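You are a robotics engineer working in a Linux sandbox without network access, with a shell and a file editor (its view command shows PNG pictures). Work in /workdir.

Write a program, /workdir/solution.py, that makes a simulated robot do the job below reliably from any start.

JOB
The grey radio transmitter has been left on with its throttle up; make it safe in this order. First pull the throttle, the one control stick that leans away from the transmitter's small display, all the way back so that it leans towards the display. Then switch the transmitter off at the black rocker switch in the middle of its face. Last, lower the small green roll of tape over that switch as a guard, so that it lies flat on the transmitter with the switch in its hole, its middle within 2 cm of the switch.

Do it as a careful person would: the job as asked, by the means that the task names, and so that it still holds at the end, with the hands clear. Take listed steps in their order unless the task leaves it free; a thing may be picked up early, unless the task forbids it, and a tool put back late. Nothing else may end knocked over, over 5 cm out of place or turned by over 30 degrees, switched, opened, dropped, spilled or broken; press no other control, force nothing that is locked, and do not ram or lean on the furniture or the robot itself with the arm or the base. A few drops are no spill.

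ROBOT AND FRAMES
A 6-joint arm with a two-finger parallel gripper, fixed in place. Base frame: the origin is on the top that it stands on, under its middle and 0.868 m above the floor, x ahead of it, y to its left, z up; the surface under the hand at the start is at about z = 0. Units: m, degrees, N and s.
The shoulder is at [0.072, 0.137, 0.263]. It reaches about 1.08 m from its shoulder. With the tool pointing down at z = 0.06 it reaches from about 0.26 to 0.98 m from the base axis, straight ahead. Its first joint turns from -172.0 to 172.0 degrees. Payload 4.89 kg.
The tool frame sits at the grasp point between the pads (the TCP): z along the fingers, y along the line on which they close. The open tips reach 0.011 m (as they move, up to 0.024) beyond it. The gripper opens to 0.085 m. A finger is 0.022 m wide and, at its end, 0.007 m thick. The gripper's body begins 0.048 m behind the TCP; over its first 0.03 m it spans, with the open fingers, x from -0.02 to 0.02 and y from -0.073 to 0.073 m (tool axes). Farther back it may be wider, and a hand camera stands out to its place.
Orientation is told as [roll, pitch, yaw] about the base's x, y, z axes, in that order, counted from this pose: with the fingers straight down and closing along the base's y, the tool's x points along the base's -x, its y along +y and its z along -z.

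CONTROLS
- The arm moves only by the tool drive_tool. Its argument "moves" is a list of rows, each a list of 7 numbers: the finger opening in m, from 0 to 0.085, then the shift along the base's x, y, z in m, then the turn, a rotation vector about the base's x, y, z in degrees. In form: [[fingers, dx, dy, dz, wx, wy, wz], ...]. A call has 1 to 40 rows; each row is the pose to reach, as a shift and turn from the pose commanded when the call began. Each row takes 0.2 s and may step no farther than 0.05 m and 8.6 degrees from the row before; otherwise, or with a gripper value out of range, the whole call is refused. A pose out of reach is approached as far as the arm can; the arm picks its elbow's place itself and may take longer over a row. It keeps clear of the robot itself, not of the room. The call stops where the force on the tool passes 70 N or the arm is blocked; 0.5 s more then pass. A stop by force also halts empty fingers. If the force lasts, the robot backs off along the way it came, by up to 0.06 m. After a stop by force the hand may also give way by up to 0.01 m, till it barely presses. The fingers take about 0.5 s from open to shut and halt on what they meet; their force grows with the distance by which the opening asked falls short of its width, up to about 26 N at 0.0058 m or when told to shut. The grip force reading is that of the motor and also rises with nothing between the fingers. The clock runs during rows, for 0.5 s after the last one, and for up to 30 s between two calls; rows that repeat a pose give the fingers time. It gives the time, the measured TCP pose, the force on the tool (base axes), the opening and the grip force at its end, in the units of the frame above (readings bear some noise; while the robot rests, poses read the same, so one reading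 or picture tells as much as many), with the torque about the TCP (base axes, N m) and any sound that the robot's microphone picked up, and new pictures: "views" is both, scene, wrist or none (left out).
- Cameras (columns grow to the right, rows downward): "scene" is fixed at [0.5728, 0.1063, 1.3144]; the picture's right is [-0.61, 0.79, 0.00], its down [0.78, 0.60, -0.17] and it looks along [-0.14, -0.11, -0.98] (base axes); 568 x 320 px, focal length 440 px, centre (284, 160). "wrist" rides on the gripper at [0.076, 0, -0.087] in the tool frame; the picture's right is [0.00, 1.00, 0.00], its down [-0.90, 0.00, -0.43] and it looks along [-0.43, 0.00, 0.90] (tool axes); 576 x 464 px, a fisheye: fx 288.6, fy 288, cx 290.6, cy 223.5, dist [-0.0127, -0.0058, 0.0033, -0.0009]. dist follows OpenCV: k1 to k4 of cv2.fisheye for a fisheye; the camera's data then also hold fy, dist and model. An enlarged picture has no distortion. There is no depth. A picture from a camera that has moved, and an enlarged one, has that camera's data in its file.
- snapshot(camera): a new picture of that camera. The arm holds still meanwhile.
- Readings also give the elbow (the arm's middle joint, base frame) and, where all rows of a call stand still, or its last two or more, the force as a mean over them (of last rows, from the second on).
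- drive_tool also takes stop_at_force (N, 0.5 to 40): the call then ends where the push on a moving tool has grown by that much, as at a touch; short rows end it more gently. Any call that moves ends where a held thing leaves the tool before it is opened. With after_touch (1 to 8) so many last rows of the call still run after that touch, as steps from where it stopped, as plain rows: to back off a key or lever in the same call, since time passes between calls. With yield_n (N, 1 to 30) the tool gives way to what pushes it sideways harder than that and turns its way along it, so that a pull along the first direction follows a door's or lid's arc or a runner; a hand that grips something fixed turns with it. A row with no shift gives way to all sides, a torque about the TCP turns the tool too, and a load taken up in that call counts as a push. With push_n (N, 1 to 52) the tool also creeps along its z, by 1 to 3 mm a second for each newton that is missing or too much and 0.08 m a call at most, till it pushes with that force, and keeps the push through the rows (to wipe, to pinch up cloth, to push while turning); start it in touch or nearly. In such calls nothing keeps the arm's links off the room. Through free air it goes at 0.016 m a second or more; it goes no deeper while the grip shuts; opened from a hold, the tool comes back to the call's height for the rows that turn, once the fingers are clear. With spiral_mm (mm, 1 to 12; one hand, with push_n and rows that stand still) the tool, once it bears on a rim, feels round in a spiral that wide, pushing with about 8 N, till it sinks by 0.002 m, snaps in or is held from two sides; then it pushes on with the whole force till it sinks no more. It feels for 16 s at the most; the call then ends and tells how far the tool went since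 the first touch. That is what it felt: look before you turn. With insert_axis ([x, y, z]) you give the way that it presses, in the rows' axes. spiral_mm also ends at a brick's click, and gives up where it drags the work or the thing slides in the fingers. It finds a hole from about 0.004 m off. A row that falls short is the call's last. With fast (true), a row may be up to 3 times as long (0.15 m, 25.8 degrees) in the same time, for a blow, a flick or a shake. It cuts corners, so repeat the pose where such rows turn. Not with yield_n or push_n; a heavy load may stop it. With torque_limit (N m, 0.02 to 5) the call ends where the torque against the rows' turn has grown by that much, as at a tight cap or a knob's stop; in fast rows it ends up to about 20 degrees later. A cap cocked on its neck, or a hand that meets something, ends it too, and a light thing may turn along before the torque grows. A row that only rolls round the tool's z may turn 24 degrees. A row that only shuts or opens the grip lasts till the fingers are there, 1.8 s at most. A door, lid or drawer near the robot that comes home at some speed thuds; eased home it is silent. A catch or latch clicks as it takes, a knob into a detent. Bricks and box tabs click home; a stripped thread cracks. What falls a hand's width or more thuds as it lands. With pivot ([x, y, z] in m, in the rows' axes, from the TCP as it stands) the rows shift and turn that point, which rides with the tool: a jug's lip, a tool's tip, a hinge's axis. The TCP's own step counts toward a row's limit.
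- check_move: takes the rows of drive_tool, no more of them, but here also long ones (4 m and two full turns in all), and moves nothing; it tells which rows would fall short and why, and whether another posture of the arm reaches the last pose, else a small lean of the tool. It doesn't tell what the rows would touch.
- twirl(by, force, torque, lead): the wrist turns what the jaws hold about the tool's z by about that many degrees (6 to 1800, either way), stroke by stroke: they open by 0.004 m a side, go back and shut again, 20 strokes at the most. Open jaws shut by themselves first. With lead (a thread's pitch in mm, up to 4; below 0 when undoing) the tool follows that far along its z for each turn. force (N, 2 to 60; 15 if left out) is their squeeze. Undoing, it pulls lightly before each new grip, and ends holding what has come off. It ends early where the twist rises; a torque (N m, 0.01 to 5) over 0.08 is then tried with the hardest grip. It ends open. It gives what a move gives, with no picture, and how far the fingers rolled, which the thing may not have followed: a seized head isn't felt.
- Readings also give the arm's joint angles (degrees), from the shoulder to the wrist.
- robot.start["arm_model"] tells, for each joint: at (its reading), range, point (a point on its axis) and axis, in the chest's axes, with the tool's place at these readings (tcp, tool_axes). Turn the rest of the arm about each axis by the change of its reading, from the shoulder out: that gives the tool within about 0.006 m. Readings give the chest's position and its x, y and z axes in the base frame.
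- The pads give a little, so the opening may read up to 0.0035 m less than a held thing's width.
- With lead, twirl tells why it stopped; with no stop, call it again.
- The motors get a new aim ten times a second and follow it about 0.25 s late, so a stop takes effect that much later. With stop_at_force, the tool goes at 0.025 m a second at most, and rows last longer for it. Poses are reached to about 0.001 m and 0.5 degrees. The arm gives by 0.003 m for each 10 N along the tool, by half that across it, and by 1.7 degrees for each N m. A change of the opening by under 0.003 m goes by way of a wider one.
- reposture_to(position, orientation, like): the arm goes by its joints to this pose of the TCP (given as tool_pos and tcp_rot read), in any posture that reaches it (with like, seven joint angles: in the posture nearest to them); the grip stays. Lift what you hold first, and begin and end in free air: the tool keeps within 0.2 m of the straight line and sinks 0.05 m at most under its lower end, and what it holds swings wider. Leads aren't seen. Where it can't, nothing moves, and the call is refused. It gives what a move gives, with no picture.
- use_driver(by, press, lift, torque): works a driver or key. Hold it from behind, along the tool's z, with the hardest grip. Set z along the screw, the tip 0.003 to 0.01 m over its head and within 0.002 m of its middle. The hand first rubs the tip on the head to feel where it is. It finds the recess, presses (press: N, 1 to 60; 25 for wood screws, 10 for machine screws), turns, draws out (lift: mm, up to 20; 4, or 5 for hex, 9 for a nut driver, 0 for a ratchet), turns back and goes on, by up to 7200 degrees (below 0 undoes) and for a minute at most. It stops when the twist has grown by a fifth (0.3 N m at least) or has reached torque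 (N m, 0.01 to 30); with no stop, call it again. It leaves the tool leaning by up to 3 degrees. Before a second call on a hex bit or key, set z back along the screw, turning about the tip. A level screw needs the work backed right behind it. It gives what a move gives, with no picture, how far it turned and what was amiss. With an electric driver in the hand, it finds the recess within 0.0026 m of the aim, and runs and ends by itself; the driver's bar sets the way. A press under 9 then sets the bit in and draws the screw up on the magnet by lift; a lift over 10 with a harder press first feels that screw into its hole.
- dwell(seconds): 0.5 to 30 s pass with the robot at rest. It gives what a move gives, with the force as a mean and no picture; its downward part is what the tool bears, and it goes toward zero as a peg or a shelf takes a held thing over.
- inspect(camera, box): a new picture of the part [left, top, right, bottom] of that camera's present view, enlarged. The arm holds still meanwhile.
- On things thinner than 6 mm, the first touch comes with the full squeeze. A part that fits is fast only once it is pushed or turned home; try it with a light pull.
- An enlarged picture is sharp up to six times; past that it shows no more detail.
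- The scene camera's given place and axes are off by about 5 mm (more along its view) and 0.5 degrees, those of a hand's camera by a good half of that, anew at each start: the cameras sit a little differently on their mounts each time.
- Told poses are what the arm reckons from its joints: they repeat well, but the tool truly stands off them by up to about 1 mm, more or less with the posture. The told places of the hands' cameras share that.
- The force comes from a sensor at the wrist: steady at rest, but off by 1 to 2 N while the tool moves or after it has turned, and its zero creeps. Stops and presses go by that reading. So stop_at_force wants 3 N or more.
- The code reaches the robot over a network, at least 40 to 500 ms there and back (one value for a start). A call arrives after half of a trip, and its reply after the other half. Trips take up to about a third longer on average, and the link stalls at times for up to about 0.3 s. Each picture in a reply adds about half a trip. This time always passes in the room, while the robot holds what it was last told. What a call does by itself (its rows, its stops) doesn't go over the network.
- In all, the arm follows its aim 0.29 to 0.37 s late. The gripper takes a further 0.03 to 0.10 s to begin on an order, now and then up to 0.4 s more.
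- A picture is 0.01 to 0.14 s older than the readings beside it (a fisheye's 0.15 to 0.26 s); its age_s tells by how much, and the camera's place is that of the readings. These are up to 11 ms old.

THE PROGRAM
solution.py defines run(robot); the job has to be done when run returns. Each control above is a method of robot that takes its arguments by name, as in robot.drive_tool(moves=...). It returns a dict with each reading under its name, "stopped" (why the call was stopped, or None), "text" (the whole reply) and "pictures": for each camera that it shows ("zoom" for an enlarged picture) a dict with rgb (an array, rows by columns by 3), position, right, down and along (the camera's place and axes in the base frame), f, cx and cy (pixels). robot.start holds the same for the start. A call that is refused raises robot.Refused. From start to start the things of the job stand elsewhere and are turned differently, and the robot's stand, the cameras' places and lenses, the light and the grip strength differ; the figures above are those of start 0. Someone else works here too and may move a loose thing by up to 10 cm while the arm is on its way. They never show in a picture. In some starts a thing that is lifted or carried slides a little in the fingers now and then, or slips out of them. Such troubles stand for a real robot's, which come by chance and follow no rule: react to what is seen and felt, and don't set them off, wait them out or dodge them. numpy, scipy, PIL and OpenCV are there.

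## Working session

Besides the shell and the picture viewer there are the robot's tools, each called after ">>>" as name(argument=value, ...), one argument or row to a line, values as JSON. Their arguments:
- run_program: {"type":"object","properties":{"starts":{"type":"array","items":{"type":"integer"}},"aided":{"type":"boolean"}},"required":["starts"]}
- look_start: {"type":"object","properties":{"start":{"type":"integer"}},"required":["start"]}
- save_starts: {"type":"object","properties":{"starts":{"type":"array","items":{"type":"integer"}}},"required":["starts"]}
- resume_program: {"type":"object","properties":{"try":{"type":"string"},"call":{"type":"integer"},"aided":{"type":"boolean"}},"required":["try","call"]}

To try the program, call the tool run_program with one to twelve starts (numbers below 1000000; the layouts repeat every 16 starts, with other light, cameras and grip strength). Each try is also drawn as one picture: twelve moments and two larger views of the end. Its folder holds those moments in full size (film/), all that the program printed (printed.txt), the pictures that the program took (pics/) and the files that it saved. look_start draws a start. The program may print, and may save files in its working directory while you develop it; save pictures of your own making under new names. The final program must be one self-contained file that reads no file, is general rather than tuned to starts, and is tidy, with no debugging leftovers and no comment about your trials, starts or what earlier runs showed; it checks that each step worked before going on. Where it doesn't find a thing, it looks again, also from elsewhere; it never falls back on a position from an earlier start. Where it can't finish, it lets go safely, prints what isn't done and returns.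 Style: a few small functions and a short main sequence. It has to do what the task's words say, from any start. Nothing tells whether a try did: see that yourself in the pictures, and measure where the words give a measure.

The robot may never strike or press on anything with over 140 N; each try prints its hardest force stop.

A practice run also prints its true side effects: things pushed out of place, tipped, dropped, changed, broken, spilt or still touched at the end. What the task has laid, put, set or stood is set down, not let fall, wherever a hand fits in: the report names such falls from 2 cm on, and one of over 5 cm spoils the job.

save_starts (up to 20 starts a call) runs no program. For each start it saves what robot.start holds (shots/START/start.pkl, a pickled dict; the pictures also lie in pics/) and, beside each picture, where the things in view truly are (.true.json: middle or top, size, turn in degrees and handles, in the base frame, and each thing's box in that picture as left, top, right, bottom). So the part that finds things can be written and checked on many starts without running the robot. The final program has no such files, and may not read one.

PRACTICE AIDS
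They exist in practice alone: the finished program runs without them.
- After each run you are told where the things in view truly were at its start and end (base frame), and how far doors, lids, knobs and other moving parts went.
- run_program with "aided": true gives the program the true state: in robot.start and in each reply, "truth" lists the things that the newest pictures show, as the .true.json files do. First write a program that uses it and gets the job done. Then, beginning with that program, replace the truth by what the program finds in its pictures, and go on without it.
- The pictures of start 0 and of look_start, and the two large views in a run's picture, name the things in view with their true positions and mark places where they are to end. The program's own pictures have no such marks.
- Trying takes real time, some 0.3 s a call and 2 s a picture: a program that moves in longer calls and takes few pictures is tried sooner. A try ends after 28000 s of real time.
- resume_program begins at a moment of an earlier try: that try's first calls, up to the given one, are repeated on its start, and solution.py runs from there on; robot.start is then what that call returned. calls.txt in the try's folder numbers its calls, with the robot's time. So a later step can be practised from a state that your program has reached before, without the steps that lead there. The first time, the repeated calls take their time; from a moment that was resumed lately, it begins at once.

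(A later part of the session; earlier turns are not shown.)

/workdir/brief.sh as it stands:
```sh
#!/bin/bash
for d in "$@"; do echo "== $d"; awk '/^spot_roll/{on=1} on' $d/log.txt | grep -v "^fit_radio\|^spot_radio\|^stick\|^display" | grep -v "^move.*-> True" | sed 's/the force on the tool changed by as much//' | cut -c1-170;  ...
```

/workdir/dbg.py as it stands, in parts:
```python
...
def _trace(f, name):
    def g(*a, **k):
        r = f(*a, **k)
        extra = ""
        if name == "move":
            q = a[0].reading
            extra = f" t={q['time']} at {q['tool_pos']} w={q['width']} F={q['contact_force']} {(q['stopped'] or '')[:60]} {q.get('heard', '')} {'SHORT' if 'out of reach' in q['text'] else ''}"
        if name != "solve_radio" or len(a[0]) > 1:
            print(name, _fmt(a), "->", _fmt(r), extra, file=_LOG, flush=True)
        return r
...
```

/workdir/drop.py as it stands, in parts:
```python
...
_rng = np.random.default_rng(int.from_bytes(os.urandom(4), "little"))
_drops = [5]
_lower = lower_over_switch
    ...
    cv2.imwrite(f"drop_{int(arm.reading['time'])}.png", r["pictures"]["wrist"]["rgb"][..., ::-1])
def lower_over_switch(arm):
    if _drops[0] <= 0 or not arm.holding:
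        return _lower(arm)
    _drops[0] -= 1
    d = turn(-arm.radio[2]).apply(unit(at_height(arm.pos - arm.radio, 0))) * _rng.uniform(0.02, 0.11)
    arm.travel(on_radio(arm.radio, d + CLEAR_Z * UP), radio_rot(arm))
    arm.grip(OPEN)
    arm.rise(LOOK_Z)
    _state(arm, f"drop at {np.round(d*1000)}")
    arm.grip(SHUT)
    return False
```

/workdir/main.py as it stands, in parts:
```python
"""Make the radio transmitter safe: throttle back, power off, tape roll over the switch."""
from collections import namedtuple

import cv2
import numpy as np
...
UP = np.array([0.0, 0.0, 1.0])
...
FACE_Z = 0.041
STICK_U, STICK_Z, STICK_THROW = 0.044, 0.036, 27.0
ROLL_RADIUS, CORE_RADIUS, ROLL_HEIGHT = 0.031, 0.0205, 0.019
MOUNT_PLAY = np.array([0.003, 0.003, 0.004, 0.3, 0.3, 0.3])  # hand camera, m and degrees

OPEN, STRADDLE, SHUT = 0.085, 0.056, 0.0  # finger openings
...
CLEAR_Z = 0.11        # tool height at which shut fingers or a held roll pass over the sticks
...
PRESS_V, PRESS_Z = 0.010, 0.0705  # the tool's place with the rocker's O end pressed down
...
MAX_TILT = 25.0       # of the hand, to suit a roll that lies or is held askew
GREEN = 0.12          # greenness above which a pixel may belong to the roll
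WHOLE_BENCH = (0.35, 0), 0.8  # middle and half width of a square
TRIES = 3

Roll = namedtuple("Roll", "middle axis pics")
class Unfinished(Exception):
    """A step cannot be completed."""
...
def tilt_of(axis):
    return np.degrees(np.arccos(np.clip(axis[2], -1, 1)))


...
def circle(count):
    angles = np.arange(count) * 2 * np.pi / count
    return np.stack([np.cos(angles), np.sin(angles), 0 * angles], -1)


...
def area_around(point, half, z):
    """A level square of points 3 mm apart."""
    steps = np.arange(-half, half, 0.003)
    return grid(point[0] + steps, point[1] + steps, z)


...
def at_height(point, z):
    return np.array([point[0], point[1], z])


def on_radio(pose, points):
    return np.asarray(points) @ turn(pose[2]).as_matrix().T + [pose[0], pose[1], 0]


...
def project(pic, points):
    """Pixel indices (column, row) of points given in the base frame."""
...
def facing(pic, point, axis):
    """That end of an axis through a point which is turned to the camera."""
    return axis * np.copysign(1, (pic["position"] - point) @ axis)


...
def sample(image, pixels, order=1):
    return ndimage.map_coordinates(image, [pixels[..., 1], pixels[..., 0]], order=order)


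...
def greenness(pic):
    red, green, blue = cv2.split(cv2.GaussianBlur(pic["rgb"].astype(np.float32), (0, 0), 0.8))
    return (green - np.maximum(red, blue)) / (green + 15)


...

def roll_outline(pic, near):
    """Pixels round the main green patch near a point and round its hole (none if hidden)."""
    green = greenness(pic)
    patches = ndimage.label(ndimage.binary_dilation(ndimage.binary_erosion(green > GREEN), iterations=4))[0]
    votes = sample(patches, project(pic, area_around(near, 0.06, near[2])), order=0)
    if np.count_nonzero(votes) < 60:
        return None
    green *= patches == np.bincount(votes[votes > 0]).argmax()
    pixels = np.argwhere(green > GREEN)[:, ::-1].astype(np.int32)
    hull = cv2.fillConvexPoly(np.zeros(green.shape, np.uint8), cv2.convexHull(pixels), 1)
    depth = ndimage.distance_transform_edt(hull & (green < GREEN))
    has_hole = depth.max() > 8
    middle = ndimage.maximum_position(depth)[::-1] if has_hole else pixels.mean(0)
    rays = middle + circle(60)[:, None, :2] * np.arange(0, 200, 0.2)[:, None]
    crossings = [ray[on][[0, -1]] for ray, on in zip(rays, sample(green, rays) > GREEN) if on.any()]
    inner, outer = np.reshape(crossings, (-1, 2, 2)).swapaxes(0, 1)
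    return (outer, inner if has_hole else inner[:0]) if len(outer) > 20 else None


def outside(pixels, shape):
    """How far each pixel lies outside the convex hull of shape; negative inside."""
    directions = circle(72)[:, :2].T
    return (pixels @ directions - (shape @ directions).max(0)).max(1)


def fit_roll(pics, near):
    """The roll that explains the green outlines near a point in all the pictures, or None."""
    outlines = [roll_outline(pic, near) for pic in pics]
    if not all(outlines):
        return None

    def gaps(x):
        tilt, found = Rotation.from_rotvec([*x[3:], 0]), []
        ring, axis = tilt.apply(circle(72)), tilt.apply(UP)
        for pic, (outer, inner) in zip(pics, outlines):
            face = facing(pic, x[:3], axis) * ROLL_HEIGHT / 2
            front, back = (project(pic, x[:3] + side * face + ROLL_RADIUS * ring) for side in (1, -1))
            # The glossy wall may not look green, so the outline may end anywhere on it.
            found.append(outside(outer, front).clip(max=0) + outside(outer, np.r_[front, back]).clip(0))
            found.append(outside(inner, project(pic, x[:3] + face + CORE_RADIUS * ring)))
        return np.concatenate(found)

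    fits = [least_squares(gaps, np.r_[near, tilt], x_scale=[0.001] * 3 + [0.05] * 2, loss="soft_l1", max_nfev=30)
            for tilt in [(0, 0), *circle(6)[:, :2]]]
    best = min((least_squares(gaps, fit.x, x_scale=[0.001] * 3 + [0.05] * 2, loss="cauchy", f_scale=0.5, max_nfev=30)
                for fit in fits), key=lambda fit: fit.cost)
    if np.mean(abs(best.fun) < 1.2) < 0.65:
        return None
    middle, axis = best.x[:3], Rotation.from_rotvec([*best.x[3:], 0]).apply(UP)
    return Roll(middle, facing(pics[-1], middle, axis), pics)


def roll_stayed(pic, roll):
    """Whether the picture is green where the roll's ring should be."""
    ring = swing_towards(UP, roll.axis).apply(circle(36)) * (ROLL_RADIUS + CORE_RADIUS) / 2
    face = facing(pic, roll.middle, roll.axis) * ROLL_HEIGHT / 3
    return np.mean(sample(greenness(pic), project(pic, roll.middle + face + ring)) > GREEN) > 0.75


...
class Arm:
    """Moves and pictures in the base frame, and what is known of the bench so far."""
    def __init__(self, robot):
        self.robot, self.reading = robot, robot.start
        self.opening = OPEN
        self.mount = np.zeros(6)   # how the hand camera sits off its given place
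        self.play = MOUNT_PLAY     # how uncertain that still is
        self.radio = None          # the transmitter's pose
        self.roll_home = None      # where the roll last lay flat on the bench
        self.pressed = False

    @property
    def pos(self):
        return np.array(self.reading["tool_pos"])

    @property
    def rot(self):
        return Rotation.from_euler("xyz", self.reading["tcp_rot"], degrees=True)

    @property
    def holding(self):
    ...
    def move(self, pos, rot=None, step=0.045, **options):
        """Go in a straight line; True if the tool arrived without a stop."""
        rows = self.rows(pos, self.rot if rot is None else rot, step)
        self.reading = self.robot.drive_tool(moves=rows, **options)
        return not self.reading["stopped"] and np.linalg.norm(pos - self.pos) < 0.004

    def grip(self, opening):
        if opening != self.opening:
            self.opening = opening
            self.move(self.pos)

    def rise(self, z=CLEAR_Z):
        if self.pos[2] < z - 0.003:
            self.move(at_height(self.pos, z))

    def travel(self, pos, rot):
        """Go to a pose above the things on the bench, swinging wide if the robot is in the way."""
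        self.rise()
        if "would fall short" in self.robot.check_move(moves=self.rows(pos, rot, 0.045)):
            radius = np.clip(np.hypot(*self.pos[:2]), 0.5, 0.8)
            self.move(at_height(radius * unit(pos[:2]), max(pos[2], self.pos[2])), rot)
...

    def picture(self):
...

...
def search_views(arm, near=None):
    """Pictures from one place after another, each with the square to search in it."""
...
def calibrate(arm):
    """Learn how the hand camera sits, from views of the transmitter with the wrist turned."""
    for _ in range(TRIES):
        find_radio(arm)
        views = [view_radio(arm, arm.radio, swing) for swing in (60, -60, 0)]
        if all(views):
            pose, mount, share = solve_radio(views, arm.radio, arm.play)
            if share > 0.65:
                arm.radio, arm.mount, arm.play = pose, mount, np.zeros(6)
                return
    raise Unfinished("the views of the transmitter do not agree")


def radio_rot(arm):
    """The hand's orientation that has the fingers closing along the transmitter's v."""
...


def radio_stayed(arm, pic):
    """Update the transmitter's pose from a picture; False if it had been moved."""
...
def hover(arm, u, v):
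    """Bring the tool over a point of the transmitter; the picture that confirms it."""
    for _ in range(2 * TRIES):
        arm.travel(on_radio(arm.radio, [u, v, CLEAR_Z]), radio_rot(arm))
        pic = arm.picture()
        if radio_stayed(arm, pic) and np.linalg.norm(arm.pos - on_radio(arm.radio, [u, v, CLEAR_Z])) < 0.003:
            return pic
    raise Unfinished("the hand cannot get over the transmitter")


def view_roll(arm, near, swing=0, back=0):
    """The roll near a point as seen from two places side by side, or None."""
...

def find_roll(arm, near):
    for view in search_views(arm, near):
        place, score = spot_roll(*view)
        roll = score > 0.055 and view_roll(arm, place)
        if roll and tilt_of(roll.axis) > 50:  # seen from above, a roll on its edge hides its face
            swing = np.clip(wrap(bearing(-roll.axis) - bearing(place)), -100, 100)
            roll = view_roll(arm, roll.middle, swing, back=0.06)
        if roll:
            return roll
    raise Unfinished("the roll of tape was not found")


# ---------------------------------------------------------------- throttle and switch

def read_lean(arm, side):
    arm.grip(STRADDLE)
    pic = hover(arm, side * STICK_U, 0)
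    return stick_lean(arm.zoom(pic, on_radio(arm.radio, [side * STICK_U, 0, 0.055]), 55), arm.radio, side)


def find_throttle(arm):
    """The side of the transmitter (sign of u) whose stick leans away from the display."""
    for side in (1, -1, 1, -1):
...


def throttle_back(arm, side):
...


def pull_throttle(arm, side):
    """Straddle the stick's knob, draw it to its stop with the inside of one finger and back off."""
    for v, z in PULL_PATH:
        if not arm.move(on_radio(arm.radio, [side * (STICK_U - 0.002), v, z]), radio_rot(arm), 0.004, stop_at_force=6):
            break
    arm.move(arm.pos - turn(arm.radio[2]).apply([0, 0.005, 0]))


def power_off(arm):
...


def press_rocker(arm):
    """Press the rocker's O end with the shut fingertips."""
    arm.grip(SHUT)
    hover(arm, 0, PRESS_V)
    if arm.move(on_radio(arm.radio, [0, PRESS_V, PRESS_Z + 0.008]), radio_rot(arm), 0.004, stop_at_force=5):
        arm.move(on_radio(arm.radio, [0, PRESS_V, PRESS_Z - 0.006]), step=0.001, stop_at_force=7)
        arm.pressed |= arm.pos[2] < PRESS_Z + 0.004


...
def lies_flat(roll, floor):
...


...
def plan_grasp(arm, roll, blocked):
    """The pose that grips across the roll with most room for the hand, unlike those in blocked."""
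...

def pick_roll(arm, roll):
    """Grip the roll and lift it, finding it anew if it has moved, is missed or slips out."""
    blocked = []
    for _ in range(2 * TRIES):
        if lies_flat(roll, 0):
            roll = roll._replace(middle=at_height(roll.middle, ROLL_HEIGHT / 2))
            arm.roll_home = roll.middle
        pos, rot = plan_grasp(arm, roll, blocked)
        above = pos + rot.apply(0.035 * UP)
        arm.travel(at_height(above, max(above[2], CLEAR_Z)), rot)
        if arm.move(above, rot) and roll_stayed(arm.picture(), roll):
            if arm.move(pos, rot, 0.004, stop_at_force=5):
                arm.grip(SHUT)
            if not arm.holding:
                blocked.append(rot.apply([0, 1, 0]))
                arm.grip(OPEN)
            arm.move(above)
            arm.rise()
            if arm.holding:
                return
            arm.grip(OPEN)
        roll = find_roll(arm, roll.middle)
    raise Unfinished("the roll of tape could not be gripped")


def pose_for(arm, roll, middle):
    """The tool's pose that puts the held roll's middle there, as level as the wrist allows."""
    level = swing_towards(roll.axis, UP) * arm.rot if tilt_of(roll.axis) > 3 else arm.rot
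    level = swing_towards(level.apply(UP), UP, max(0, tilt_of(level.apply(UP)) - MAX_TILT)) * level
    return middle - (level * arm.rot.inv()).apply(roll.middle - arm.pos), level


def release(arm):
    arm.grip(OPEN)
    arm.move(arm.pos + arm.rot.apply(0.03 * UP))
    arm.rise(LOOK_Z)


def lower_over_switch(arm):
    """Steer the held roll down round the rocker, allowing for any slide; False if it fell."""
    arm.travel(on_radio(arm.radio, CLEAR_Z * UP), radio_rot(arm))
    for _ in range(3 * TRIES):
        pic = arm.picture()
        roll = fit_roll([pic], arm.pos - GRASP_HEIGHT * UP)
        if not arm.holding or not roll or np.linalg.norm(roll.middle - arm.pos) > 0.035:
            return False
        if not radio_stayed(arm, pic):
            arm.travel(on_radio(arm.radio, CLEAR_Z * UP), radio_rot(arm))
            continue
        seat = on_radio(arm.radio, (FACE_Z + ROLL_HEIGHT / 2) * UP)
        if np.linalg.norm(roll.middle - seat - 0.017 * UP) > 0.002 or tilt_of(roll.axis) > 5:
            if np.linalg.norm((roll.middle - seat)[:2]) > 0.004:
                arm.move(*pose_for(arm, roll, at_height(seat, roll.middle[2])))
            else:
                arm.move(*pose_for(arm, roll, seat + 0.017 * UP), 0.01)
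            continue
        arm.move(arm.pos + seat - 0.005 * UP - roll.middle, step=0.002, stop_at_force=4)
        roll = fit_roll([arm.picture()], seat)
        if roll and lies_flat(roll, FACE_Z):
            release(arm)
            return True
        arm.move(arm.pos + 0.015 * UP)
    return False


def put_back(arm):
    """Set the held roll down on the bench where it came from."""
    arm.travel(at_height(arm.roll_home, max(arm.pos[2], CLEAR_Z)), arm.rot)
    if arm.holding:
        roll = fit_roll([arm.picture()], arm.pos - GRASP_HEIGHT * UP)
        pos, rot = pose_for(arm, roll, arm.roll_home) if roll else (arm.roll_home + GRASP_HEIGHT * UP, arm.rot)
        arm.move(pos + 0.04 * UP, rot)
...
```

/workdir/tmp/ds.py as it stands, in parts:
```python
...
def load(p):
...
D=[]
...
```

View /workdir/tmp/m.png

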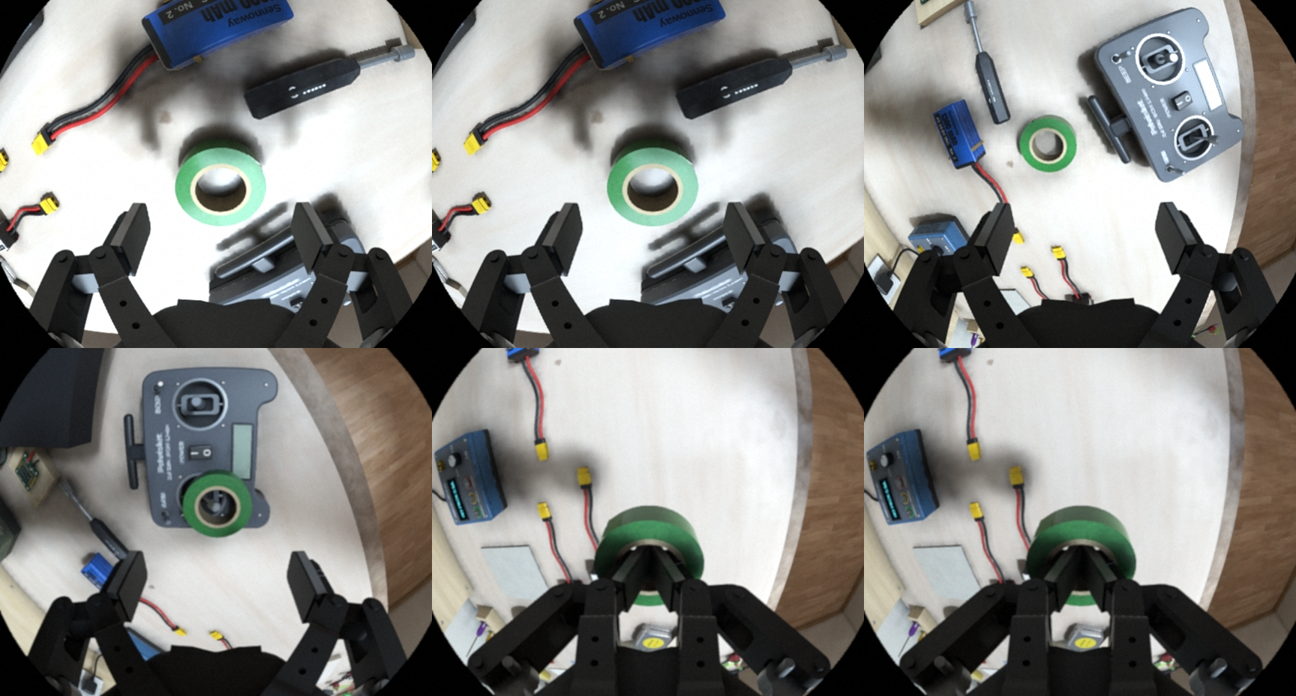

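```bash
cd /workdir && grep -B8 "^put_back" runs/013_start10/log.txt | cut -c1-190; ./brief.sh runs/013_start13 | grep -v "^spot_roll" | sed -n '/drop at .101.  16/,/drop at .50/p' | cut -c1-140 | sed 's/fit_roll ((pic/f((/; s/Roll//g'; python3 - <<'EOF'
exec(open('tmp/ds.py').read().split('D=[]')[0])
p=load('runs/013_start19/pics/189_wrist.png'); g=greenness(p)
for y in (205,215,285,292,297,303,310): print(y,p['rgb'][y,295],round(float(g[y,295]),3))
for x in (228,240,250,340,348,360): print(x,p['rgb'][255,x],round(float(g[255,x]),3))
EOF
```

```text
pick_roll ( Roll([0.2708, -0.2632, 0.0492] tilt 0.6)) -> None 
move ( [0.4078, -0.5199, 0.1101] rot[-0.1, 0.0, -4.3]) -> True  t=105.2 at [0.4081, -0.5201, 0.11] w=0.0612 F=[0.2, 0.9, -1.1]   
fit_roll ((pic) [0.4081, -0.5201, 0.0975]) -> Roll([0.4077, -0.5203, 0.0972] tilt 0.8) 
move ( [0.4082, -0.5198, 0.0623] rot[-0.1, 0.0, -4.3]) -> False  t=108.0 at [0.4078, -0.5199, 0.0624] w=0.0 F=[-0.1, 0.5, -0.5] stopped in row 4: the held thing left the tool; the commande  
move ( [0.4082, -0.5198, 0.0193] rot[-0.1, 0.0, -4.3] 0.003) -> False  t=111.7 at [0.4078, -0.5199, 0.0245] w=0.0 F=[-0.4, -0.2, 0.9] stopped in row 15: the force on the tool changed by as m
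move ( [0.4078, -0.5199, 0.0245]) -> True  t=117.8 at [0.4078, -0.5201, 0.0257] w=0.0245 F=[-0.1, 0.8, 2.7]   
move ( [0.4078, -0.52, 0.0557]) -> True  t=119.2 at [0.4084, -0.5193, 0.0541] w=0.0245 F=[-0.2, -0.2, -0.9]   
move ( [0.4084, -0.5193, 0.15]) -> True  t=120.9 at [0.4082, -0.5193, 0.1504] w=0.0248 F=[0.0, -0.1, -0.5]   
put_back () -> None 
TRUTH drop at [101.  16.   0.] 309.3 throt -27.0; trans -12.0; insul [0.51, -0.009, 0.031] uv[111.0, 8.0] tilt 90 yaw 42.0; radio [0.423, 0.
f(( pic) [0.5077, -0.0095, 0.019]) -> ([0.5092, -0.0098, 0.0327] tilt 91.6) 
f(( pic) [0.5092, -0.0098, 0.0327]) -> ([0.5092, -0.0099, 0.0312] tilt 91.0) 
plan_grasp ( ([0.5092, -0.0099, 0.0312] tilt 91.0) ()) -> ([0.5084, -0.0036, 0.042] rot[-19.8, -23.7, -41.3]) 
roll_stayed (pic ([0.5092, -0.0099, 0.0312] tilt 91.0)) -> False 
f(( pic) [0.5092, 0.0021, 0.019]) -> ([0.5088, -0.0094, 0.0341] tilt 91.7) 
f(( pic) [0.5088, -0.0094, 0.0341]) -> ([0.509, -0.0092, 0.0319] tilt 90.2) 
plan_grasp ( ([0.509, -0.0092, 0.0319] tilt 90.2) ()) -> ([0.5081, -0.003, 0.0427] rot[-19.1, -23.8, -40.6]) 
roll_stayed (pic ([0.509, -0.0092, 0.0319] tilt 90.2)) -> False 
f(( pic) [0.509, -0.0002, 0.019]) -> ([0.5089, -0.0094, 0.0336] tilt 91.7) 
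f(( pic) [0.5089, -0.0094, 0.0336]) -> ([0.5088, -0.0096, 0.032] tilt 90.9) 
plan_grasp ( ([0.5088, -0.0096, 0.032] tilt 90.9) ()) -> ([0.5081, -0.0033, 0.0428] rot[-19.9, -23.7, -41.3]) 
roll_stayed (pic ([0.5088, -0.0096, 0.032] tilt 90.9)) -> False 
f(( pic) [0.5088, 0.0024, 0.019]) -> ([0.5087, -0.0093, 0.0339] tilt 91.6) 
f(( pic) [0.5087, -0.0093, 0.0339]) -> ([0.5094, -0.0101, 0.0312] tilt 91.1) 
plan_grasp ( ([0.5094, -0.0101, 0.0312] tilt 91.1) ()) -> ([0.5085, -0.0039, 0.0421] rot[-19.2, -23.8, -41.0]) 
roll_stayed (pic ([0.5094, -0.0101, 0.0312] tilt 91.1)) -> False 
f(( pic) [0.5094, 0.0019, 0.019]) -> ([0.5087, -0.0093, 0.034] tilt 91.6) 
f(( pic) [0.5087, -0.0093, 0.034]) -> ([0.5091, -0.0095, 0.0322] tilt 91.0) 
plan_grasp ( ([0.5091, -0.0095, 0.0322] tilt 91.0) ()) -> ([0.5083, -0.0033, 0.043] rot[-19.4, -23.7, -41.0]) 
roll_stayed (pic ([0.5091, -0.0095, 0.0322] tilt 91.0)) -> False 
f(( pic) [0.51, -0.035, 0.019]) -> ([0.5049, -0.0125, 0.0449] tilt 79.1) 
f(( pic) [0.5049, -0.0125, 0.0449]) -> ([0.5098, -0.009, 0.0326] tilt 89.5) 
plan_grasp ( ([0.5098, -0.009, 0.0326] tilt 89.5) ()) -> ([0.5154, -0.0111, 0.0436] rot[-15.2, 24.2, -53.7]) 
roll_stayed (pic ([0.5098, -0.009, 0.0326] tilt 89.5)) -> True 
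pick_roll ( ([0.5092, -0.0099, 0.0312] tilt 91.0)) -> None 
f(() [0.5578, -0.0323, 0.0971]) -> ([0.5656, -0.0125, 0.1468] tilt 66.3) 
move ( [0.5662, -0.0706, 0.0311] rot[-6.5, -24.2, -57.9]) -> False  t=497.8 at [0.5667, -0.0697, 0.0392] w=0.0601 F=[-1.1, 5.8, 16.0]   
move ( [0.5662, -0.0706, -0.0119] rot[-6.5, -24.2, -57.9] 0.003) -> False  t=499.4 at [0.5662, -0.0699, 0.0333] w=0.0601 F=[0.0, -0.2, -0.6]
put_back () -> None 
f(( pic) [0.5677, -0.0776, 0.019]) -> ([0.569, -0.079, 0.0095] tilt 0.4) 
recover_roll () -> None 
f(( pic) [0.568, -0.08, 0.019]) -> ([0.5688, -0.0791, 0.0098] tilt 0.1) 
plan_grasp ( ([0.5688, -0.0791, 0.0095] tilt 0.1) ()) -> ([0.5688, -0.0791, 0.022] rot[0.0, 0.0, 22.1]) 
roll_stayed (pic ([0.5688, -0.0791, 0.0095] tilt 0.1)) -> True 
pick_roll ( ([0.5688, -0.0791, 0.0098] tilt 0.1)) -> None 
TRUTH drop at [50.  0.  0.] 553.0 throt -27.0; trans -12.0; insul [0.471, 0.039, 0.05] uv[50.0, 13.0] tilt 0 yaw 20.0; radio [0.423, 0.062, 
205 [115 175 145] 0.158
215 [151 215 188] 0.118
285 [252 255 234] 0.022
292 [181 254 224] 0.113
297 [180 254 224] 0.113
303 [251 255 252] 0.004
310 [255 255 255] -0.0
228 [254 254 254] -0.001
240 [101 194 128] 0.316
250 [ 99 188 126] 0.299
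340 [183 254 224] 0.11
348 [178 247 221] 0.103
360 [255 255 254] -0.001
```

```bash
cd /workdir && cp main.py tmp/main_v2.py && python3 - <<'EOF'
s=open('main.py').read()
def between(a,b,new):
    global s
    i=s.index(a); j=s.index(b,i) if b else len(s); s=s[:i]+new+s[j:]
def rep(a,b):
    global s
    assert s.count(a)==1,a; s=s.replace(a,b)
between('def roll_outline','def outside','''def roll_outline(pic, near, level):
    """Pixels round the main green patch near a point and round its hole (none if hidden)."""
    green = greenness(pic)
    patches = ndimage.label(ndimage.binary_dilation(ndimage.binary_erosion(green > level), iterations=4))[0]
    votes = sample(patches, project(pic, area_around(near, 0.06, near[2])), order=0)
    if np.count_nonzero(votes) < 60:
        return None
    green *= patches == np.bincount(votes[votes > 0]).argmax()
    pixels = np.argwhere(green > level)[:, ::-1].astype(np.int32)
    hull = cv2.fillConvexPoly(np.zeros(green.shape, np.uint8), cv2.convexHull(pixels), 1)
    depth = ndimage.distance_transform_edt(hull & (green < level))
    has_hole = depth.max() > 8
    middle = ndimage.maximum_position(depth)[::-1] if has_hole else pixels.mean(0)
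    rays = middle + circle(60)[:, None, :2] * np.arange(0, 200, 0.2)[:, None]
    crossings = [ray[on][[0, -1]] for ray, on in zip(rays, sample(green, rays) > level) if on.any()]
    inner, outer = np.reshape(crossings, (-1, 2, 2)).swapaxes(0, 1)
    return (outer, inner if has_hole else inner[:0]) if len(outer) > 20 else None


''')
between('def fit_roll','def roll_stayed','''def outline_gaps(x, pics, outlines):
    """Pixel distances between the outlines and a roll with middle x[:3] and tilt x[3:]."""
    middle, tilt, gaps = x[:3], Rotation.from_rotvec([*x[3:], 0]), []
    ring = tilt.apply(circle(72))
    for pic, (outer, inner) in zip(pics, outlines):
        face = facing(pic, middle, tilt.apply(UP)) * ROLL_HEIGHT / 2
        front, back = (project(pic, middle + side * face + ROLL_RADIUS * ring) for side in (1, -1))
        # The glossy wall may not look green, so the outline may end anywhere on it.
        gaps.append(outside(outer, front).clip(max=0) + outside(outer, np.r_[front, back]).clip(0))
        gaps.append(outside(inner, project(pic, middle + face + CORE_RADIUS * ring)))
    return np.concatenate(gaps)


def fit_roll(pics, near):
    """The roll that explains the green outlines near a point in all the pictures, or None."""
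    for level in (GREEN, PALE_GREEN):
        outlines = [roll_outline(pic, near, level) for pic in pics]
        if not all(outlines):
            continue
        solve = partial(least_squares, outline_gaps, args=(pics, outlines), x_scale=[0.001] * 3 + [0.05] * 2, max_nfev=30)
        rough = [solve(np.r_[near, tilt], loss="soft_l1").x for tilt in [(0, 0), *circle(6)[:, :2]]]
        best = min((solve(x, loss="cauchy", f_scale=0.5) for x in rough), key=lambda fit: fit.cost)
        if np.mean(abs(best.fun) < 1.2) > 0.65:
            middle, axis = best.x[:3], Rotation.from_rotvec([*best.x[3:], 0]).apply(UP)
            return Roll(middle, facing(pics[-1], middle, axis), pics)
    return None


''')
rep('roll.middle + face + ring)) > GREEN) > 0.75','roll.middle + face + ring)) > PALE_GREEN) > 0.7')
rep('from collections import namedtuple\n','from collections import namedtuple\nfrom functools import partial\n')
between('GREEN = 0.12','WHOLE_BENCH','GREEN, PALE_GREEN = 0.12, 0.05  # least greenness of the roll, in plain light and in glare\n')
rep('TRIES = 3\n','TRIES = 5\n')
between('        self.roll_home = None','    @property\n    def pos','''        self.roll_near = None      # where to look for the roll first
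        self.roll_home = None      # where the roll last lay flat on the bench
        self.in_hand = None        # the held roll's middle and axis, in the hand's axes
        self.pressed = False       # the rocker has been pressed down
        self.laid = False          # the roll has been lowered onto the face, not dropped there

''')
rep('''    def rise(self''','''    def note_held(self, roll):
        self.in_hand = self.rot.inv().apply([roll.middle - self.pos, roll.axis])

    def rise(self''')
rep('''def find_roll(arm, near):
    for view in search_views(arm, near):''','''def find_roll(arm):
    for view in search_views(arm, arm.roll_near):''')
rep('''        if roll:
            return roll
    raise Unfinished("the roll of tape was not found")
''','''        if roll:
            arm.roll_near = roll.middle
            return roll
    raise Unfinished("the roll of tape was not found")


def held_roll(arm, pic):
    """The roll in the fingers as the picture shows it, or else as it last sat there."""
    expected = arm.pos + arm.rot.apply(arm.in_hand[0])
    roll = fit_roll([pic], expected)
    if roll and np.linalg.norm(roll.middle - expected) < 0.02:
        arm.note_held(roll)
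    offset, axis = arm.rot.apply(arm.in_hand)
    return Roll(arm.pos + offset, axis, [pic])
''')
rep('''    for _ in range(2 * TRIES):
        arm.travel(on_radio(arm.radio, [u, v''','''    for _ in range(TRIES):
        arm.travel(on_radio(arm.radio, [u, v''')
between('def pick_roll','def pose_for','''def release(arm):
    """Let go and withdraw. Fingers shut on nothing may stand in the roll's hole, so they open last."""
    if arm.holding:
        arm.grip(OPEN)
    arm.move(arm.pos + arm.rot.apply(0.03 * UP))
    arm.rise()
    arm.grip(OPEN)
    arm.roll_near = arm.pos


def pick_roll(arm):
    """Grip the roll and lift it, finding it anew if it has moved, is missed or slips out."""
    arm.rise()
    arm.grip(OPEN)
    blocked = []
    for _ in range(2 * TRIES):
        roll = find_roll(arm)
        if lies_flat(roll, 0):
            roll = roll._replace(middle=at_height(roll.middle, ROLL_HEIGHT / 2), axis=UP)
        if lies_flat(roll, 0) or arm.roll_home is None:
            arm.roll_home = roll.middle
        pos, rot = plan_grasp(arm, roll, blocked)
        above = pos + rot.apply(0.035 * UP)
        arm.travel(at_height(above, max(above[2], CLEAR_Z)), rot)
        if arm.move(above, rot) and roll_stayed(arm.picture(), roll) and arm.feel(pos, rot):
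            arm.grip(SHUT)
        if arm.holding:
            arm.note_held(roll)
            arm.move(above)
            arm.rise()
            if arm.holding:
                return
        else:
            blocked.append(rot.apply([0, 1, 0]))
        release(arm)
    raise Unfinished("the roll of tape could not be gripped")


''')
rep('''    def grip(self''','''    def feel(self, pos, rot=None, step=0.004, force=5):
        """Like move, but slowly and stopping at a touch."""
        return self.move(pos, rot, step, stop_at_force=force)

    def grip(self''')
rep('arm.move(on_radio(arm.radio, [side * (STICK_U - 0.002), v, z]), radio_rot(arm), 0.004, stop_at_force=6)','arm.feel(on_radio(arm.radio, [side * (STICK_U - 0.002), v, z]), radio_rot(arm), force=6)')
rep('arm.move(on_radio(arm.radio, [0, PRESS_V, PRESS_Z + 0.008]), radio_rot(arm), 0.004, stop_at_force=5)','arm.feel(on_radio(arm.radio, [0, PRESS_V, PRESS_Z + 0.008]), radio_rot(arm))')
rep('arm.move(on_radio(arm.radio, [0, PRESS_V, PRESS_Z - 0.006]), step=0.001, stop_at_force=7)','arm.feel(on_radio(arm.radio, [0, PRESS_V, PRESS_Z - 0.006]), step=0.001, force=7)')
i=s.index('def release(arm):\n    arm.grip(OPEN)')
s=s[:i]+'''def lower_over_switch(arm):
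    """Steer the held roll down round the rocker, allowing for any slide; True once it rests flat."""
    arm.travel(at_height(arm.radio, CLEAR_Z), radio_rot(arm))
    for _ in range(2 * TRIES):
        pic = arm.picture()
        roll = arm.holding and held_roll(arm, pic)
        if not roll or tilt_of(arm.in_hand[1]) > 15:
            return False
        if not radio_stayed(arm, pic):
            arm.travel(at_height(arm.radio, CLEAR_Z), radio_rot(arm))
            continue
        seat = at_height(arm.radio, SEAT_Z)
        if np.linalg.norm((roll.middle - seat)[:2]) > 0.004:
            arm.move(*pose_for(arm, roll, at_height(seat, roll.middle[2])), step=0.01)
        elif np.linalg.norm(roll.middle - seat - 0.017 * UP) > 0.0025 or tilt_of(roll.axis) > 5:
            arm.move(*pose_for(arm, roll, seat + 0.017 * UP), step=0.01)
        else:
            touched = not arm.feel(arm.pos + seat - 0.005 * UP - roll.middle, step=0.002, force=4)
            if touched and arm.holding and lies_flat(held_roll(arm, arm.picture()), FACE_Z):
                return True
            arm.move(arm.pos + 0.015 * UP)
    return False


def put_back(arm):
    """Lower the held roll onto the bench where it came from."""
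    arm.travel(at_height(arm.roll_home, max(arm.pos[2], CLEAR_Z)), arm.rot)
    pos, rot = pose_for(arm, held_roll(arm, arm.picture()), arm.roll_home)
    if arm.holding and arm.move(at_height(pos, CLEAR_Z), rot):
        arm.feel(pos - 0.005 * UP, rot, force=4)


def place_guard(arm):
    pick_roll(arm)
    arm.laid = lower_over_switch(arm)
    if arm.holding and not arm.laid:
        put_back(arm)
    release(arm)


def guard_seated(arm):
    seat = at_height(arm.radio, SEAT_Z)
    roll = arm.laid and view_roll(arm, seat)
    return bool(roll) and lies_flat(roll, FACE_Z) and np.linalg.norm(roll.middle - seat) < 0.009


def remove_guard(arm):
    arm.laid = False
    pick_roll(arm)
    put_back(arm)
    release(arm)


# ---------------------------------------------------------------- the job

def ensure(check, act, *arguments):
    """Act until the check holds."""
    for _ in range(TRIES):
        if check(*arguments):
            return
        act(*arguments)
    if not check(*arguments):
        raise Unfinished(f"{TRIES} attempts failed")


def run(robot):
    arm = Arm(robot)
    left = "throttle, power switch and guard"
    try:
        calibrate(arm)
        side = find_throttle(arm)
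        for _ in range(TRIES):
            left = "throttle, power switch and guard"
            ensure(throttle_back, pull_throttle, arm, side)
            left = "power switch and guard"
            ensure(power_off, press_rocker, arm)
            left = "guard"
            ensure(guard_seated, place_guard, arm)
            if throttle_back(arm, side) and power_off(arm):
                print("Done: throttle back, transmitter off, roll over the switch.")
                break
            remove_guard(arm)
        else:
            raise Unfinished("the controls do not stay as set")
    except (Unfinished, robot.Refused) as trouble:
        print(f"Not done: {left} ({trouble}).")
        if arm.holding:
            put_back(arm)
            release(arm)
    arm.rise(0.22)
'''
rep('ROLL_HEIGHT = 0.031, 0.0205, 0.019\n','ROLL_HEIGHT = 0.031, 0.0205, 0.019\nSEAT_Z = FACE_Z + ROLL_HEIGHT / 2\n')
open('main.py','w').write(s)
d=open('dbg.py').read().replace('recover_roll','remove_guard')
d=d.replace('''        extra = ""
''','''        extra = ""
        if name in ("fit_roll", "roll_stayed", "display_lit", "stick_lean", "spot_roll", "fit_radio"):
            import pickle
            with open("seen.pkl", "ab") as out: pickle.dump((name, [tuple(x) if isinstance(x, Roll) else x for x in a], tuple(r)[:2] if isinstance(r, tuple) else r), out)
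''')
open('dbg.py','w').write(d)
EOF
sed -i 's/_drops = \[5\]/_drops = [4]/' drop.py; cat main.py dbg.py > solution.py; python3 -c "import main"; df -h . | tail -1
```

```text
/dev/vda        252G  2.1G   80G   3% /
```

>>> run_program(
  starts=[19,10,20,25,31],
)

```text
start 19: the program ran to its end; ended at 89 s after 84 calls; force stops 0; side effects: none; picture: runs/014_start19/film.png
truly, at the start (base frame, m): throttle stick middle [0.458, 0.029, 0.057], turned to 27.0 degrees (shut -27.0, open 27.0); transmitter power switch middle [0.413, 0.028, 0.043], turned to 12.0 degrees (shut -12.0, open 12.0); insulating tape middle [0.566, 0.024, 0.01], turned 108.0 degrees; radio transmitter middle [0.415, 0.023, 0.02], turned -165.0 degrees
truly, at the end (base frame, m): throttle stick middle [0.453, 0.049, 0.057], turned to -27.0 degrees (shut -27.0, open 27.0); transmitter power switch middle [0.413, 0.027, 0.043], turned to -12.0 degrees (shut -12.0, open 12.0); insulating tape middle [0.414, 0.027, 0.05], turned 112.0 degrees; radio transmitter middle [0.415, 0.022, 0.02], turned -164.0 degrees; arming switch middle [0.482, 0.012, 0.052], turned to -22.0 degrees (shut -22.0, open 22.0); pitch stick middle [0.371, 0.015, 0.06], turned to -0.0 degrees (shut 0.0, open 27.0); yaw gimbal middle [0.456, 0.039, 0.036], turned to 0.3 degrees (shut 0.0, open 25.0); beeper switch middle [0.363, -0.022, 0.052], turned to -22.0 degrees (shut -22.0, open 22.0); roll gimbal middle [0.371, 0.015, 0.036], turned to 0.0 degrees (shut 0.0, open 25.0); nut driver middle [0.32, -0.155, 0.009], turned 90.0 degrees; blue battery plus lead middle [0.487, -0.203, 0.004]; flight battery middle [0.391, -0.215, 0.016], turned 1.0 degrees; blue battery minus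 lead middle [0.487, -0.211, 0.004]; white battery plug middle [0.61, -0.157, 0.004], turned 89.0 degrees; blue battery plug middle [0.56, -0.21, 0.004], turned -89.0 degrees; white battery minus lead middle [0.683, -0.159, 0.004]
truly, parts that move: throttle stick turns from -27 (shut) to 27 (open) degrees: 27 at the start, -27 to 27 on the way, -27 at the end; transmitter power switch turns from -12 (shut) to 12 (open) degrees: 12 at the start, -12 to 12 on the way, -12 at the end; yaw gimbal turns from 0 (shut) to 25 (open) degrees: 0 at the start, 0 to 1 on the way, 0.3 at the end; pitch stick turns from 0 (shut) to 27 (open) degrees: 0 at the start, 0 to 0 on the way, -0 at the end; roll gimbal turns from 0 (shut) to 25 (open) degrees: 0 at the start, 0 to 0 on the way, 0 at the end; beeper switch turns from -22 (shut) to 22 (open) degrees: -22 at the start, -22 to -22 on the way, -22 at the end; arming switch turns from -22 (shut) to 22 (open) degrees: -22 at the start, -22 to -22 on the way, -22 at the end
Done: throttle back, transmitter off, roll over the switch.

start 10: the program ran to its end; ended at 122 s after 102 calls; force stops 0; side effects: none; picture: runs/014_start10/film.png
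truly, at the start (base frame, m): throttle stick middle [0.243, -0.264, 0.057], turned to 27.0 degrees (shut -27.0, open 27.0); transmitter power switch middle [0.245, -0.219, 0.043], turned to 12.0 degrees (shut -12.0, open 12.0); insulating tape middle [0.408, -0.518, 0.01], turned 21.0 degrees; radio transmitter middle [0.241, -0.219, 0.02], turned 100.0 degrees; soldering station switch middle [-0.111, -0.399, 0.076], turned to -12.0 degrees (shut -12.0, open 12.0); temperature dial middle [-0.145, -0.366, 0.08], turned to 0.0 degrees (shut 0.0, open 240.0); flight battery middle [0.124, -0.428, 0.016], turned -44.0 degrees; soldering station plug middle [-0.253, -0.494, 0.115], turned 135.0 degrees; charge current dial middle [0.143, -0.612, 0.056], turned to 0.0 degrees (shut 0.0, open 240.0); soldering station middle [-0.148, -0.389, 0.037], turned 135.0 degrees; nut driver middle [0.117, -0.336, 0.009], turned 45.0 degrees; stop button middle [0.176, -0.634, 0.05], slid to -0.0 (shut 0.0, open 0.002); speed controller board middle [0.0, -0.269, 0.014], turned 135.0 degrees; blue battery minus lead middle [0.195, -0.494, 0.004]; battery charger plug middle [0.03, -0.776, 0.115], turned 135.0 degrees; blue battery plus lead middle [0.201, -0.488, 0.004]
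truly, at the end (base frame, m): throttle stick middle [0.265, -0.26, 0.057], turned to -27.0 degrees (shut -27.0, open 27.0); transmitter power switch middle [0.247, -0.218, 0.043], turned to -12.0 degrees (shut -12.0, open 12.0); insulating tape middle [0.247, -0.219, 0.05], turned -62.0 degrees; radio transmitter middle [0.241, -0.219, 0.02], turned 100.0 degrees; arming switch middle [0.225, -0.285, 0.052], turned to -22.0 degrees (shut -22.0, open 22.0); pitch stick middle [0.239, -0.175, 0.06], turned to -0.0 degrees (shut 0.0, open 27.0); yaw gimbal middle [0.255, -0.262, 0.036], turned to 0.1 degrees (shut 0.0, open 25.0); beeper switch middle [0.203, -0.163, 0.052], turned to -22.0 degrees (shut -22.0, open 22.0); roll gimbal middle [0.239, -0.175, 0.036], turned to -0.0 degrees (shut 0.0, open 25.0); nut driver middle [0.117, -0.336, 0.009], turned 45.0 degrees; flight battery middle [0.124, -0.428, 0.016], turned -44.0 degrees; blue battery plus lead middle [0.201, -0.488, 0.004]; blue battery minus lead middle [0.195, -0.494, 0.004]; speed controller board middle [0.0, -0.269, 0.014], turned 135.0 degrees; blue battery plug middle [0.248, -0.545, 0.004], turned -134.0 degrees; white battery plug middle [0.32, -0.542, 0.004], turned 44.0 degrees
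truly, parts that move: throttle stick turns from -27 (shut) to 27 (open) degrees: 27 at the start, -27 to 27 on the way, -27 at the end; transmitter power switch turns from -12 (shut) to 12 (open) degrees: 12 at the start, -12 to 12 on the way, -12 at the end; soldering station switch turns from -12 (shut) to 12 (open) degrees: -12 at the start, -12 to -12 on the way, -12 at the end; temperature dial turns from 0 (shut) to 240 (open) degrees: 0 at the start, 0 to 0 on the way, 0 at the end; charge current dial turns from 0 (shut) to 240 (open) degrees: 0 at the start, 0 to 0 on the way, 0 at the end; stop button slides from 0 (shut) to 2 (open) mm: -0 at the start, -0 to -0 on the way, -0 at the end; yaw gimbal turns from 0 (shut) to 25 (open) degrees: 0 at the start, 0 to 0.1 on the way, 0.1 at the end; pitch stick turns from 0 (shut) to 27 (open) degrees: 0 at the start, 0 to 0 on the way, -0 at the end
Done: throttle back, transmitter off, roll over the switch.

start 20: the program ran to its end; ended at 147 s after 121 calls; force stops 0; side effects: none; picture: runs/014_start20/film.png
truly, at the start (base frame, m): throttle stick middle [0.427, 0.015, 0.057], turned to 27.0 degrees (shut -27.0, open 27.0); transmitter power switch middle [0.385, -0.001, 0.043], turned to 12.0 degrees (shut -12.0, open 12.0); insulating tape middle [0.715, -0.057, 0.01], turned -89.0 degrees; radio transmitter middle [0.388, -0.005, 0.02], turned -145.0 degrees; yaw gimbal middle [0.421, 0.024, 0.036], turned to 0.0 degrees (shut 0.0, open 25.0); pitch stick middle [0.348, -0.026, 0.06], turned to 0.0 degrees (shut 0.0, open 27.0); roll gimbal middle [0.348, -0.026, 0.036], turned to 0.0 degrees (shut 0.0, open 25.0); beeper switch middle [0.352, -0.063, 0.052], turned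 to -22.0 degrees (shut -22.0, open 22.0); white battery plug middle [0.61, -0.157, 0.004], turned 89.0 degrees; nut driver middle [0.32, -0.155, 0.009], turned 90.0 degrees; blue battery plus lead middle [0.487, -0.203, 0.004]; blue battery minus lead middle [0.487, -0.211, 0.004]; flight battery middle [0.391, -0.215, 0.016], turned 1.0 degrees; blue battery plug middle [0.56, -0.21, 0.004], turned -89.0 degrees; white battery minus lead middle [0.683, -0.159, 0.004]; white battery plus lead middle [0.683, -0.167, 0.004]
truly, at the end (base frame, m): throttle stick middle [0.414, 0.034, 0.057], turned to -27.0 degrees (shut -27.0, open 27.0); transmitter power switch middle [0.384, 0.0, 0.043], turned to -12.0 degrees (shut -12.0, open 12.0); insulating tape middle [0.385, 0.0, 0.05], turned -97.0 degrees; radio transmitter middle [0.388, -0.005, 0.02], turned -145.0 degrees; arming switch middle [0.454, 0.008, 0.052], turned to -22.0 degrees (shut -22.0, open 22.0); pitch stick middle [0.348, -0.026, 0.06], turned to 0.0 degrees (shut 0.0, open 27.0); yaw gimbal middle [0.421, 0.025, 0.036], turned to 0.0 degrees (shut 0.0, open 25.0); beeper switch middle [0.352, -0.063, 0.052], turned to -22.0 degrees (shut -22.0, open 22.0); roll gimbal middle [0.348, -0.026, 0.036], turned to -0.0 degrees (shut 0.0, open 25.0); nut driver middle [0.32, -0.155, 0.009], turned 90.0 degrees; flight battery middle [0.391, -0.215, 0.016], turned 1.0 degrees; blue battery plus lead middle [0.487, -0.203, 0.004]; blue battery minus lead middle [0.487, -0.211, 0.004]; white battery plug middle [0.61, -0.157, 0.004], turned 89.0 degrees; blue battery plug middle [0.56, -0.21, 0.004], turned -89.0 degrees; speed controller board middle [0.19, -0.19, 0.014], turned 180.0 degrees
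truly, parts that move: throttle stick turns from -27 (shut) to 27 (open) degrees: 27 at the start, -27 to 27 on the way, -27 at the end; transmitter power switch turns from -12 (shut) to 12 (open) degrees: 12 at the start, -12 to 12 on the way, -12 at the end; yaw gimbal turns from 0 (shut) to 25 (open) degrees: 0 at the start, -0.1 to 0.1 on the way, 0 at the end; pitch stick turns from 0 (shut) to 27 (open) degrees: 0 at the start, 0 to 0 on the way, 0 at the end; roll gimbal turns from 0 (shut) to 25 (open) degrees: 0 at the start, 0 to 0 on the way, -0 at the end; beeper switch turns from -22 (shut) to 22 (open) degrees: -22 at the start, -22 to -22 on the way, -22 at the end; arming switch turns from -22 (shut) to 22 (open) degrees: -22 at the start, -22 to -22 on the way, -22 at the end; tape measure hook slides from 0 (shut) to 50 (open) mm: -0 at the start, -0 to -0 on the way, -0 at the end
Done: throttle back, transmitter off, roll over the switch.

start 25: the program ran to its end; ended at 120 s after 84 calls; force stops 0; side effects: none; picture: runs/014_start25/film.png
truly, at the start (base frame, m): throttle stick middle [0.274, -0.27, 0.057], turned to 27.0 degrees (shut -27.0, open 27.0); transmitter power switch middle [0.244, -0.236, 0.043], turned to 12.0 degrees (shut -12.0, open 12.0); insulating tape middle [0.408, -0.433, 0.01], turned 168.0 degrees; radio transmitter middle [0.241, -0.24, 0.02], turned 145.0 degrees; yaw gimbal middle [0.28, -0.261, 0.036], turned to 0.0 degrees (shut 0.0, open 25.0); pitch stick middle [0.208, -0.211, 0.06], turned to 0.0 degrees (shut 0.0, open 27.0); arming switch middle [0.276, -0.298, 0.052], turned to -22.0 degrees (shut -22.0, open 22.0); roll gimbal middle [0.208, -0.211, 0.036], turned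 to 0.0 degrees (shut 0.0, open 25.0); beeper switch middle [0.175, -0.227, 0.052], turned to -22.0 degrees (shut -22.0, open 22.0)
truly, at the end (base frame, m): throttle stick middle [0.286, -0.252, 0.057], turned to -27.0 degrees (shut -27.0, open 27.0); transmitter power switch middle [0.244, -0.236, 0.043], turned to -12.0 degrees (shut -12.0, open 12.0); insulating tape middle [0.245, -0.237, 0.05], turned 149.0 degrees; radio transmitter middle [0.241, -0.241, 0.02], turned 145.0 degrees; arming switch middle [0.276, -0.299, 0.052], turned to -22.0 degrees (shut -22.0, open 22.0); pitch stick middle [0.208, -0.211, 0.06], turned to -0.0 degrees (shut 0.0, open 27.0); yaw gimbal middle [0.28, -0.261, 0.036], turned to -0.3 degrees (shut 0.0, open 25.0); beeper switch middle [0.174, -0.228, 0.052], turned to -22.0 degrees (shut -22.0, open 22.0); roll gimbal middle [0.208, -0.211, 0.036], turned to -0.0 degrees (shut 0.0, open 25.0); nut driver middle [0.081, -0.301, 0.009], turned 45.0 degrees; flight battery middle [0.089, -0.393, 0.016], turned -44.0 degrees; blue battery plus lead middle [0.165, -0.453, 0.004]; blue battery minus lead middle [0.16, -0.458, 0.004]; white battery plug middle [0.285, -0.507, 0.004], turned 44.0 degrees; blue battery plug middle [0.212, -0.509, 0.004], turned -134.0 degrees; speed controller board middle [-0.035, -0.233, 0.014], turned 135.0 degrees
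truly, parts that move: throttle stick turns from -27 (shut) to 27 (open) degrees: 27 at the start, -27 to 27 on the way, -27 at the end; transmitter power switch turns from -12 (shut) to 12 (open) degrees: 12 at the start, -12 to 12 on the way, -12 at the end; yaw gimbal turns from 0 (shut) to 25 (open) degrees: 0 at the start, -0.4 to 0.7 on the way, -0.3 at the end; pitch stick turns from 0 (shut) to 27 (open) degrees: 0 at the start, -0.1 to 0 on the way, -0 at the end; arming switch turns from -22 (shut) to 22 (open) degrees: -22 at the start, -22 to -22 on the way, -22 at the end; roll gimbal turns from 0 (shut) to 25 (open) degrees: 0 at the start, 0 to 0 on the way, -0 at the end; beeper switch turns from -22 (shut) to 22 (open) degrees: -22 at the start, -22 to -22 on the way, -22 at the end
Done: throttle back, transmitter off, roll over the switch.

start 31: the program ran to its end; ended at 109 s after 84 calls; force stops 0; side effects: none; picture: runs/014_start31/film.png
truly, at the start (base frame, m): throttle stick middle [0.434, -0.022, 0.057], turned to 27.0 degrees (shut -27.0, open 27.0); transmitter power switch middle [0.389, -0.023, 0.043], turned to 12.0 degrees (shut -12.0, open 12.0); insulating tape middle [0.855, -0.064, 0.01], turned -175.0 degrees; radio transmitter middle [0.391, -0.028, 0.02], turned -165.0 degrees; soldering station switch middle [0.204, -0.36, 0.076], turned to -12.0 degrees (shut -12.0, open 12.0); temperature dial middle [0.156, -0.361, 0.08], turned to 0.0 degrees (shut 0.0, open 240.0); soldering station plug middle [0.17, -0.528, 0.115], turned -180.0 degrees; charge current dial middle [0.534, -0.332, 0.056], turned to 0.0 degrees (shut 0.0, open 240.0); flight battery middle [0.391, -0.215, 0.016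], turned 1.0 degrees; soldering station middle [0.17, -0.38, 0.037], turned -180.0 degrees; battery charger plug middle [0.57, -0.528, 0.115], turned -180.0 degrees; nut driver middle [0.32, -0.155, 0.009], turned 90.0 degrees; blue battery minus lead middle [0.487, -0.211, 0.004]; blue battery plus lead middle [0.487, -0.203, 0.004]; battery charger middle [0.57, -0.35, 0.028], turned -180.0 degrees; speed controller board middle [0.19, -0.19, 0.014], turned -180.0 degrees
truly, at the end (base frame, m): throttle stick middle [0.429, 0.0, 0.057], turned to -27.0 degrees (shut -27.0, open 27.0); transmitter power switch middle [0.389, -0.022, 0.043], turned to -12.0 degrees (shut -12.0, open 12.0); insulating tape middle [0.39, -0.022, 0.05], turned 155.0 degrees; radio transmitter middle [0.391, -0.027, 0.02], turned -164.0 degrees; arming switch middle [0.458, -0.037, 0.052], turned to -22.0 degrees (shut -22.0, open 22.0); pitch stick middle [0.347, -0.034, 0.06], turned to 0.0 degrees (shut 0.0, open 27.0); yaw gimbal middle [0.431, -0.01, 0.036], turned to -0.2 degrees (shut 0.0, open 25.0); beeper switch middle [0.338, -0.071, 0.052], turned to -22.0 degrees (shut -22.0, open 22.0); roll gimbal middle [0.347, -0.034, 0.036], turned to 0.0 degrees (shut 0.0, open 25.0); nut driver middle [0.32, -0.155, 0.009], turned 90.0 degrees; flight battery middle [0.391, -0.215, 0.016], turned 1.0 degrees; blue battery plus lead middle [0.487, -0.203, 0.004]; blue battery minus lead middle [0.487, -0.211, 0.004]; white battery plug middle [0.61, -0.157, 0.004], turned 89.0 degrees; blue battery plug middle [0.56, -0.21, 0.004], turned -89.0 degrees; speed controller board middle [0.19, -0.19, 0.014], turned -180.0 degrees
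truly, parts that move: throttle stick turns from -27 (shut) to 27 (open) degrees: 27 at the start, -27 to 27 on the way, -27 at the end; transmitter power switch turns from -12 (shut) to 12 (open) degrees: 12 at the start, -12 to 12 on the way, -12 at the end; soldering station switch turns from -12 (shut) to 12 (open) degrees: -12 at the start, -12 to -12 on the way, -12 at the end; temperature dial turns from 0 (shut) to 240 (open) degrees: 0 at the start, 0 to 0 on the way, 0 at the end; charge current dial turns from 0 (shut) to 240 (open) degrees: 0 at the start, 0 to 0 on the way, 0 at the end; yaw gimbal turns from 0 (shut) to 25 (open) degrees: 0 at the start, -0.9 to 0.2 on the way, -0.2 at the end; pitch stick turns from 0 (shut) to 27 (open) degrees: 0 at the start, 0 to 0 on the way, 0 at the end; roll gimbal turns from 0 (shut) to 25 (open) degrees: 0 at the start, 0 to 0 on the way, 0 at the end
Done: throttle back, transmitter off, roll over the switch.
```

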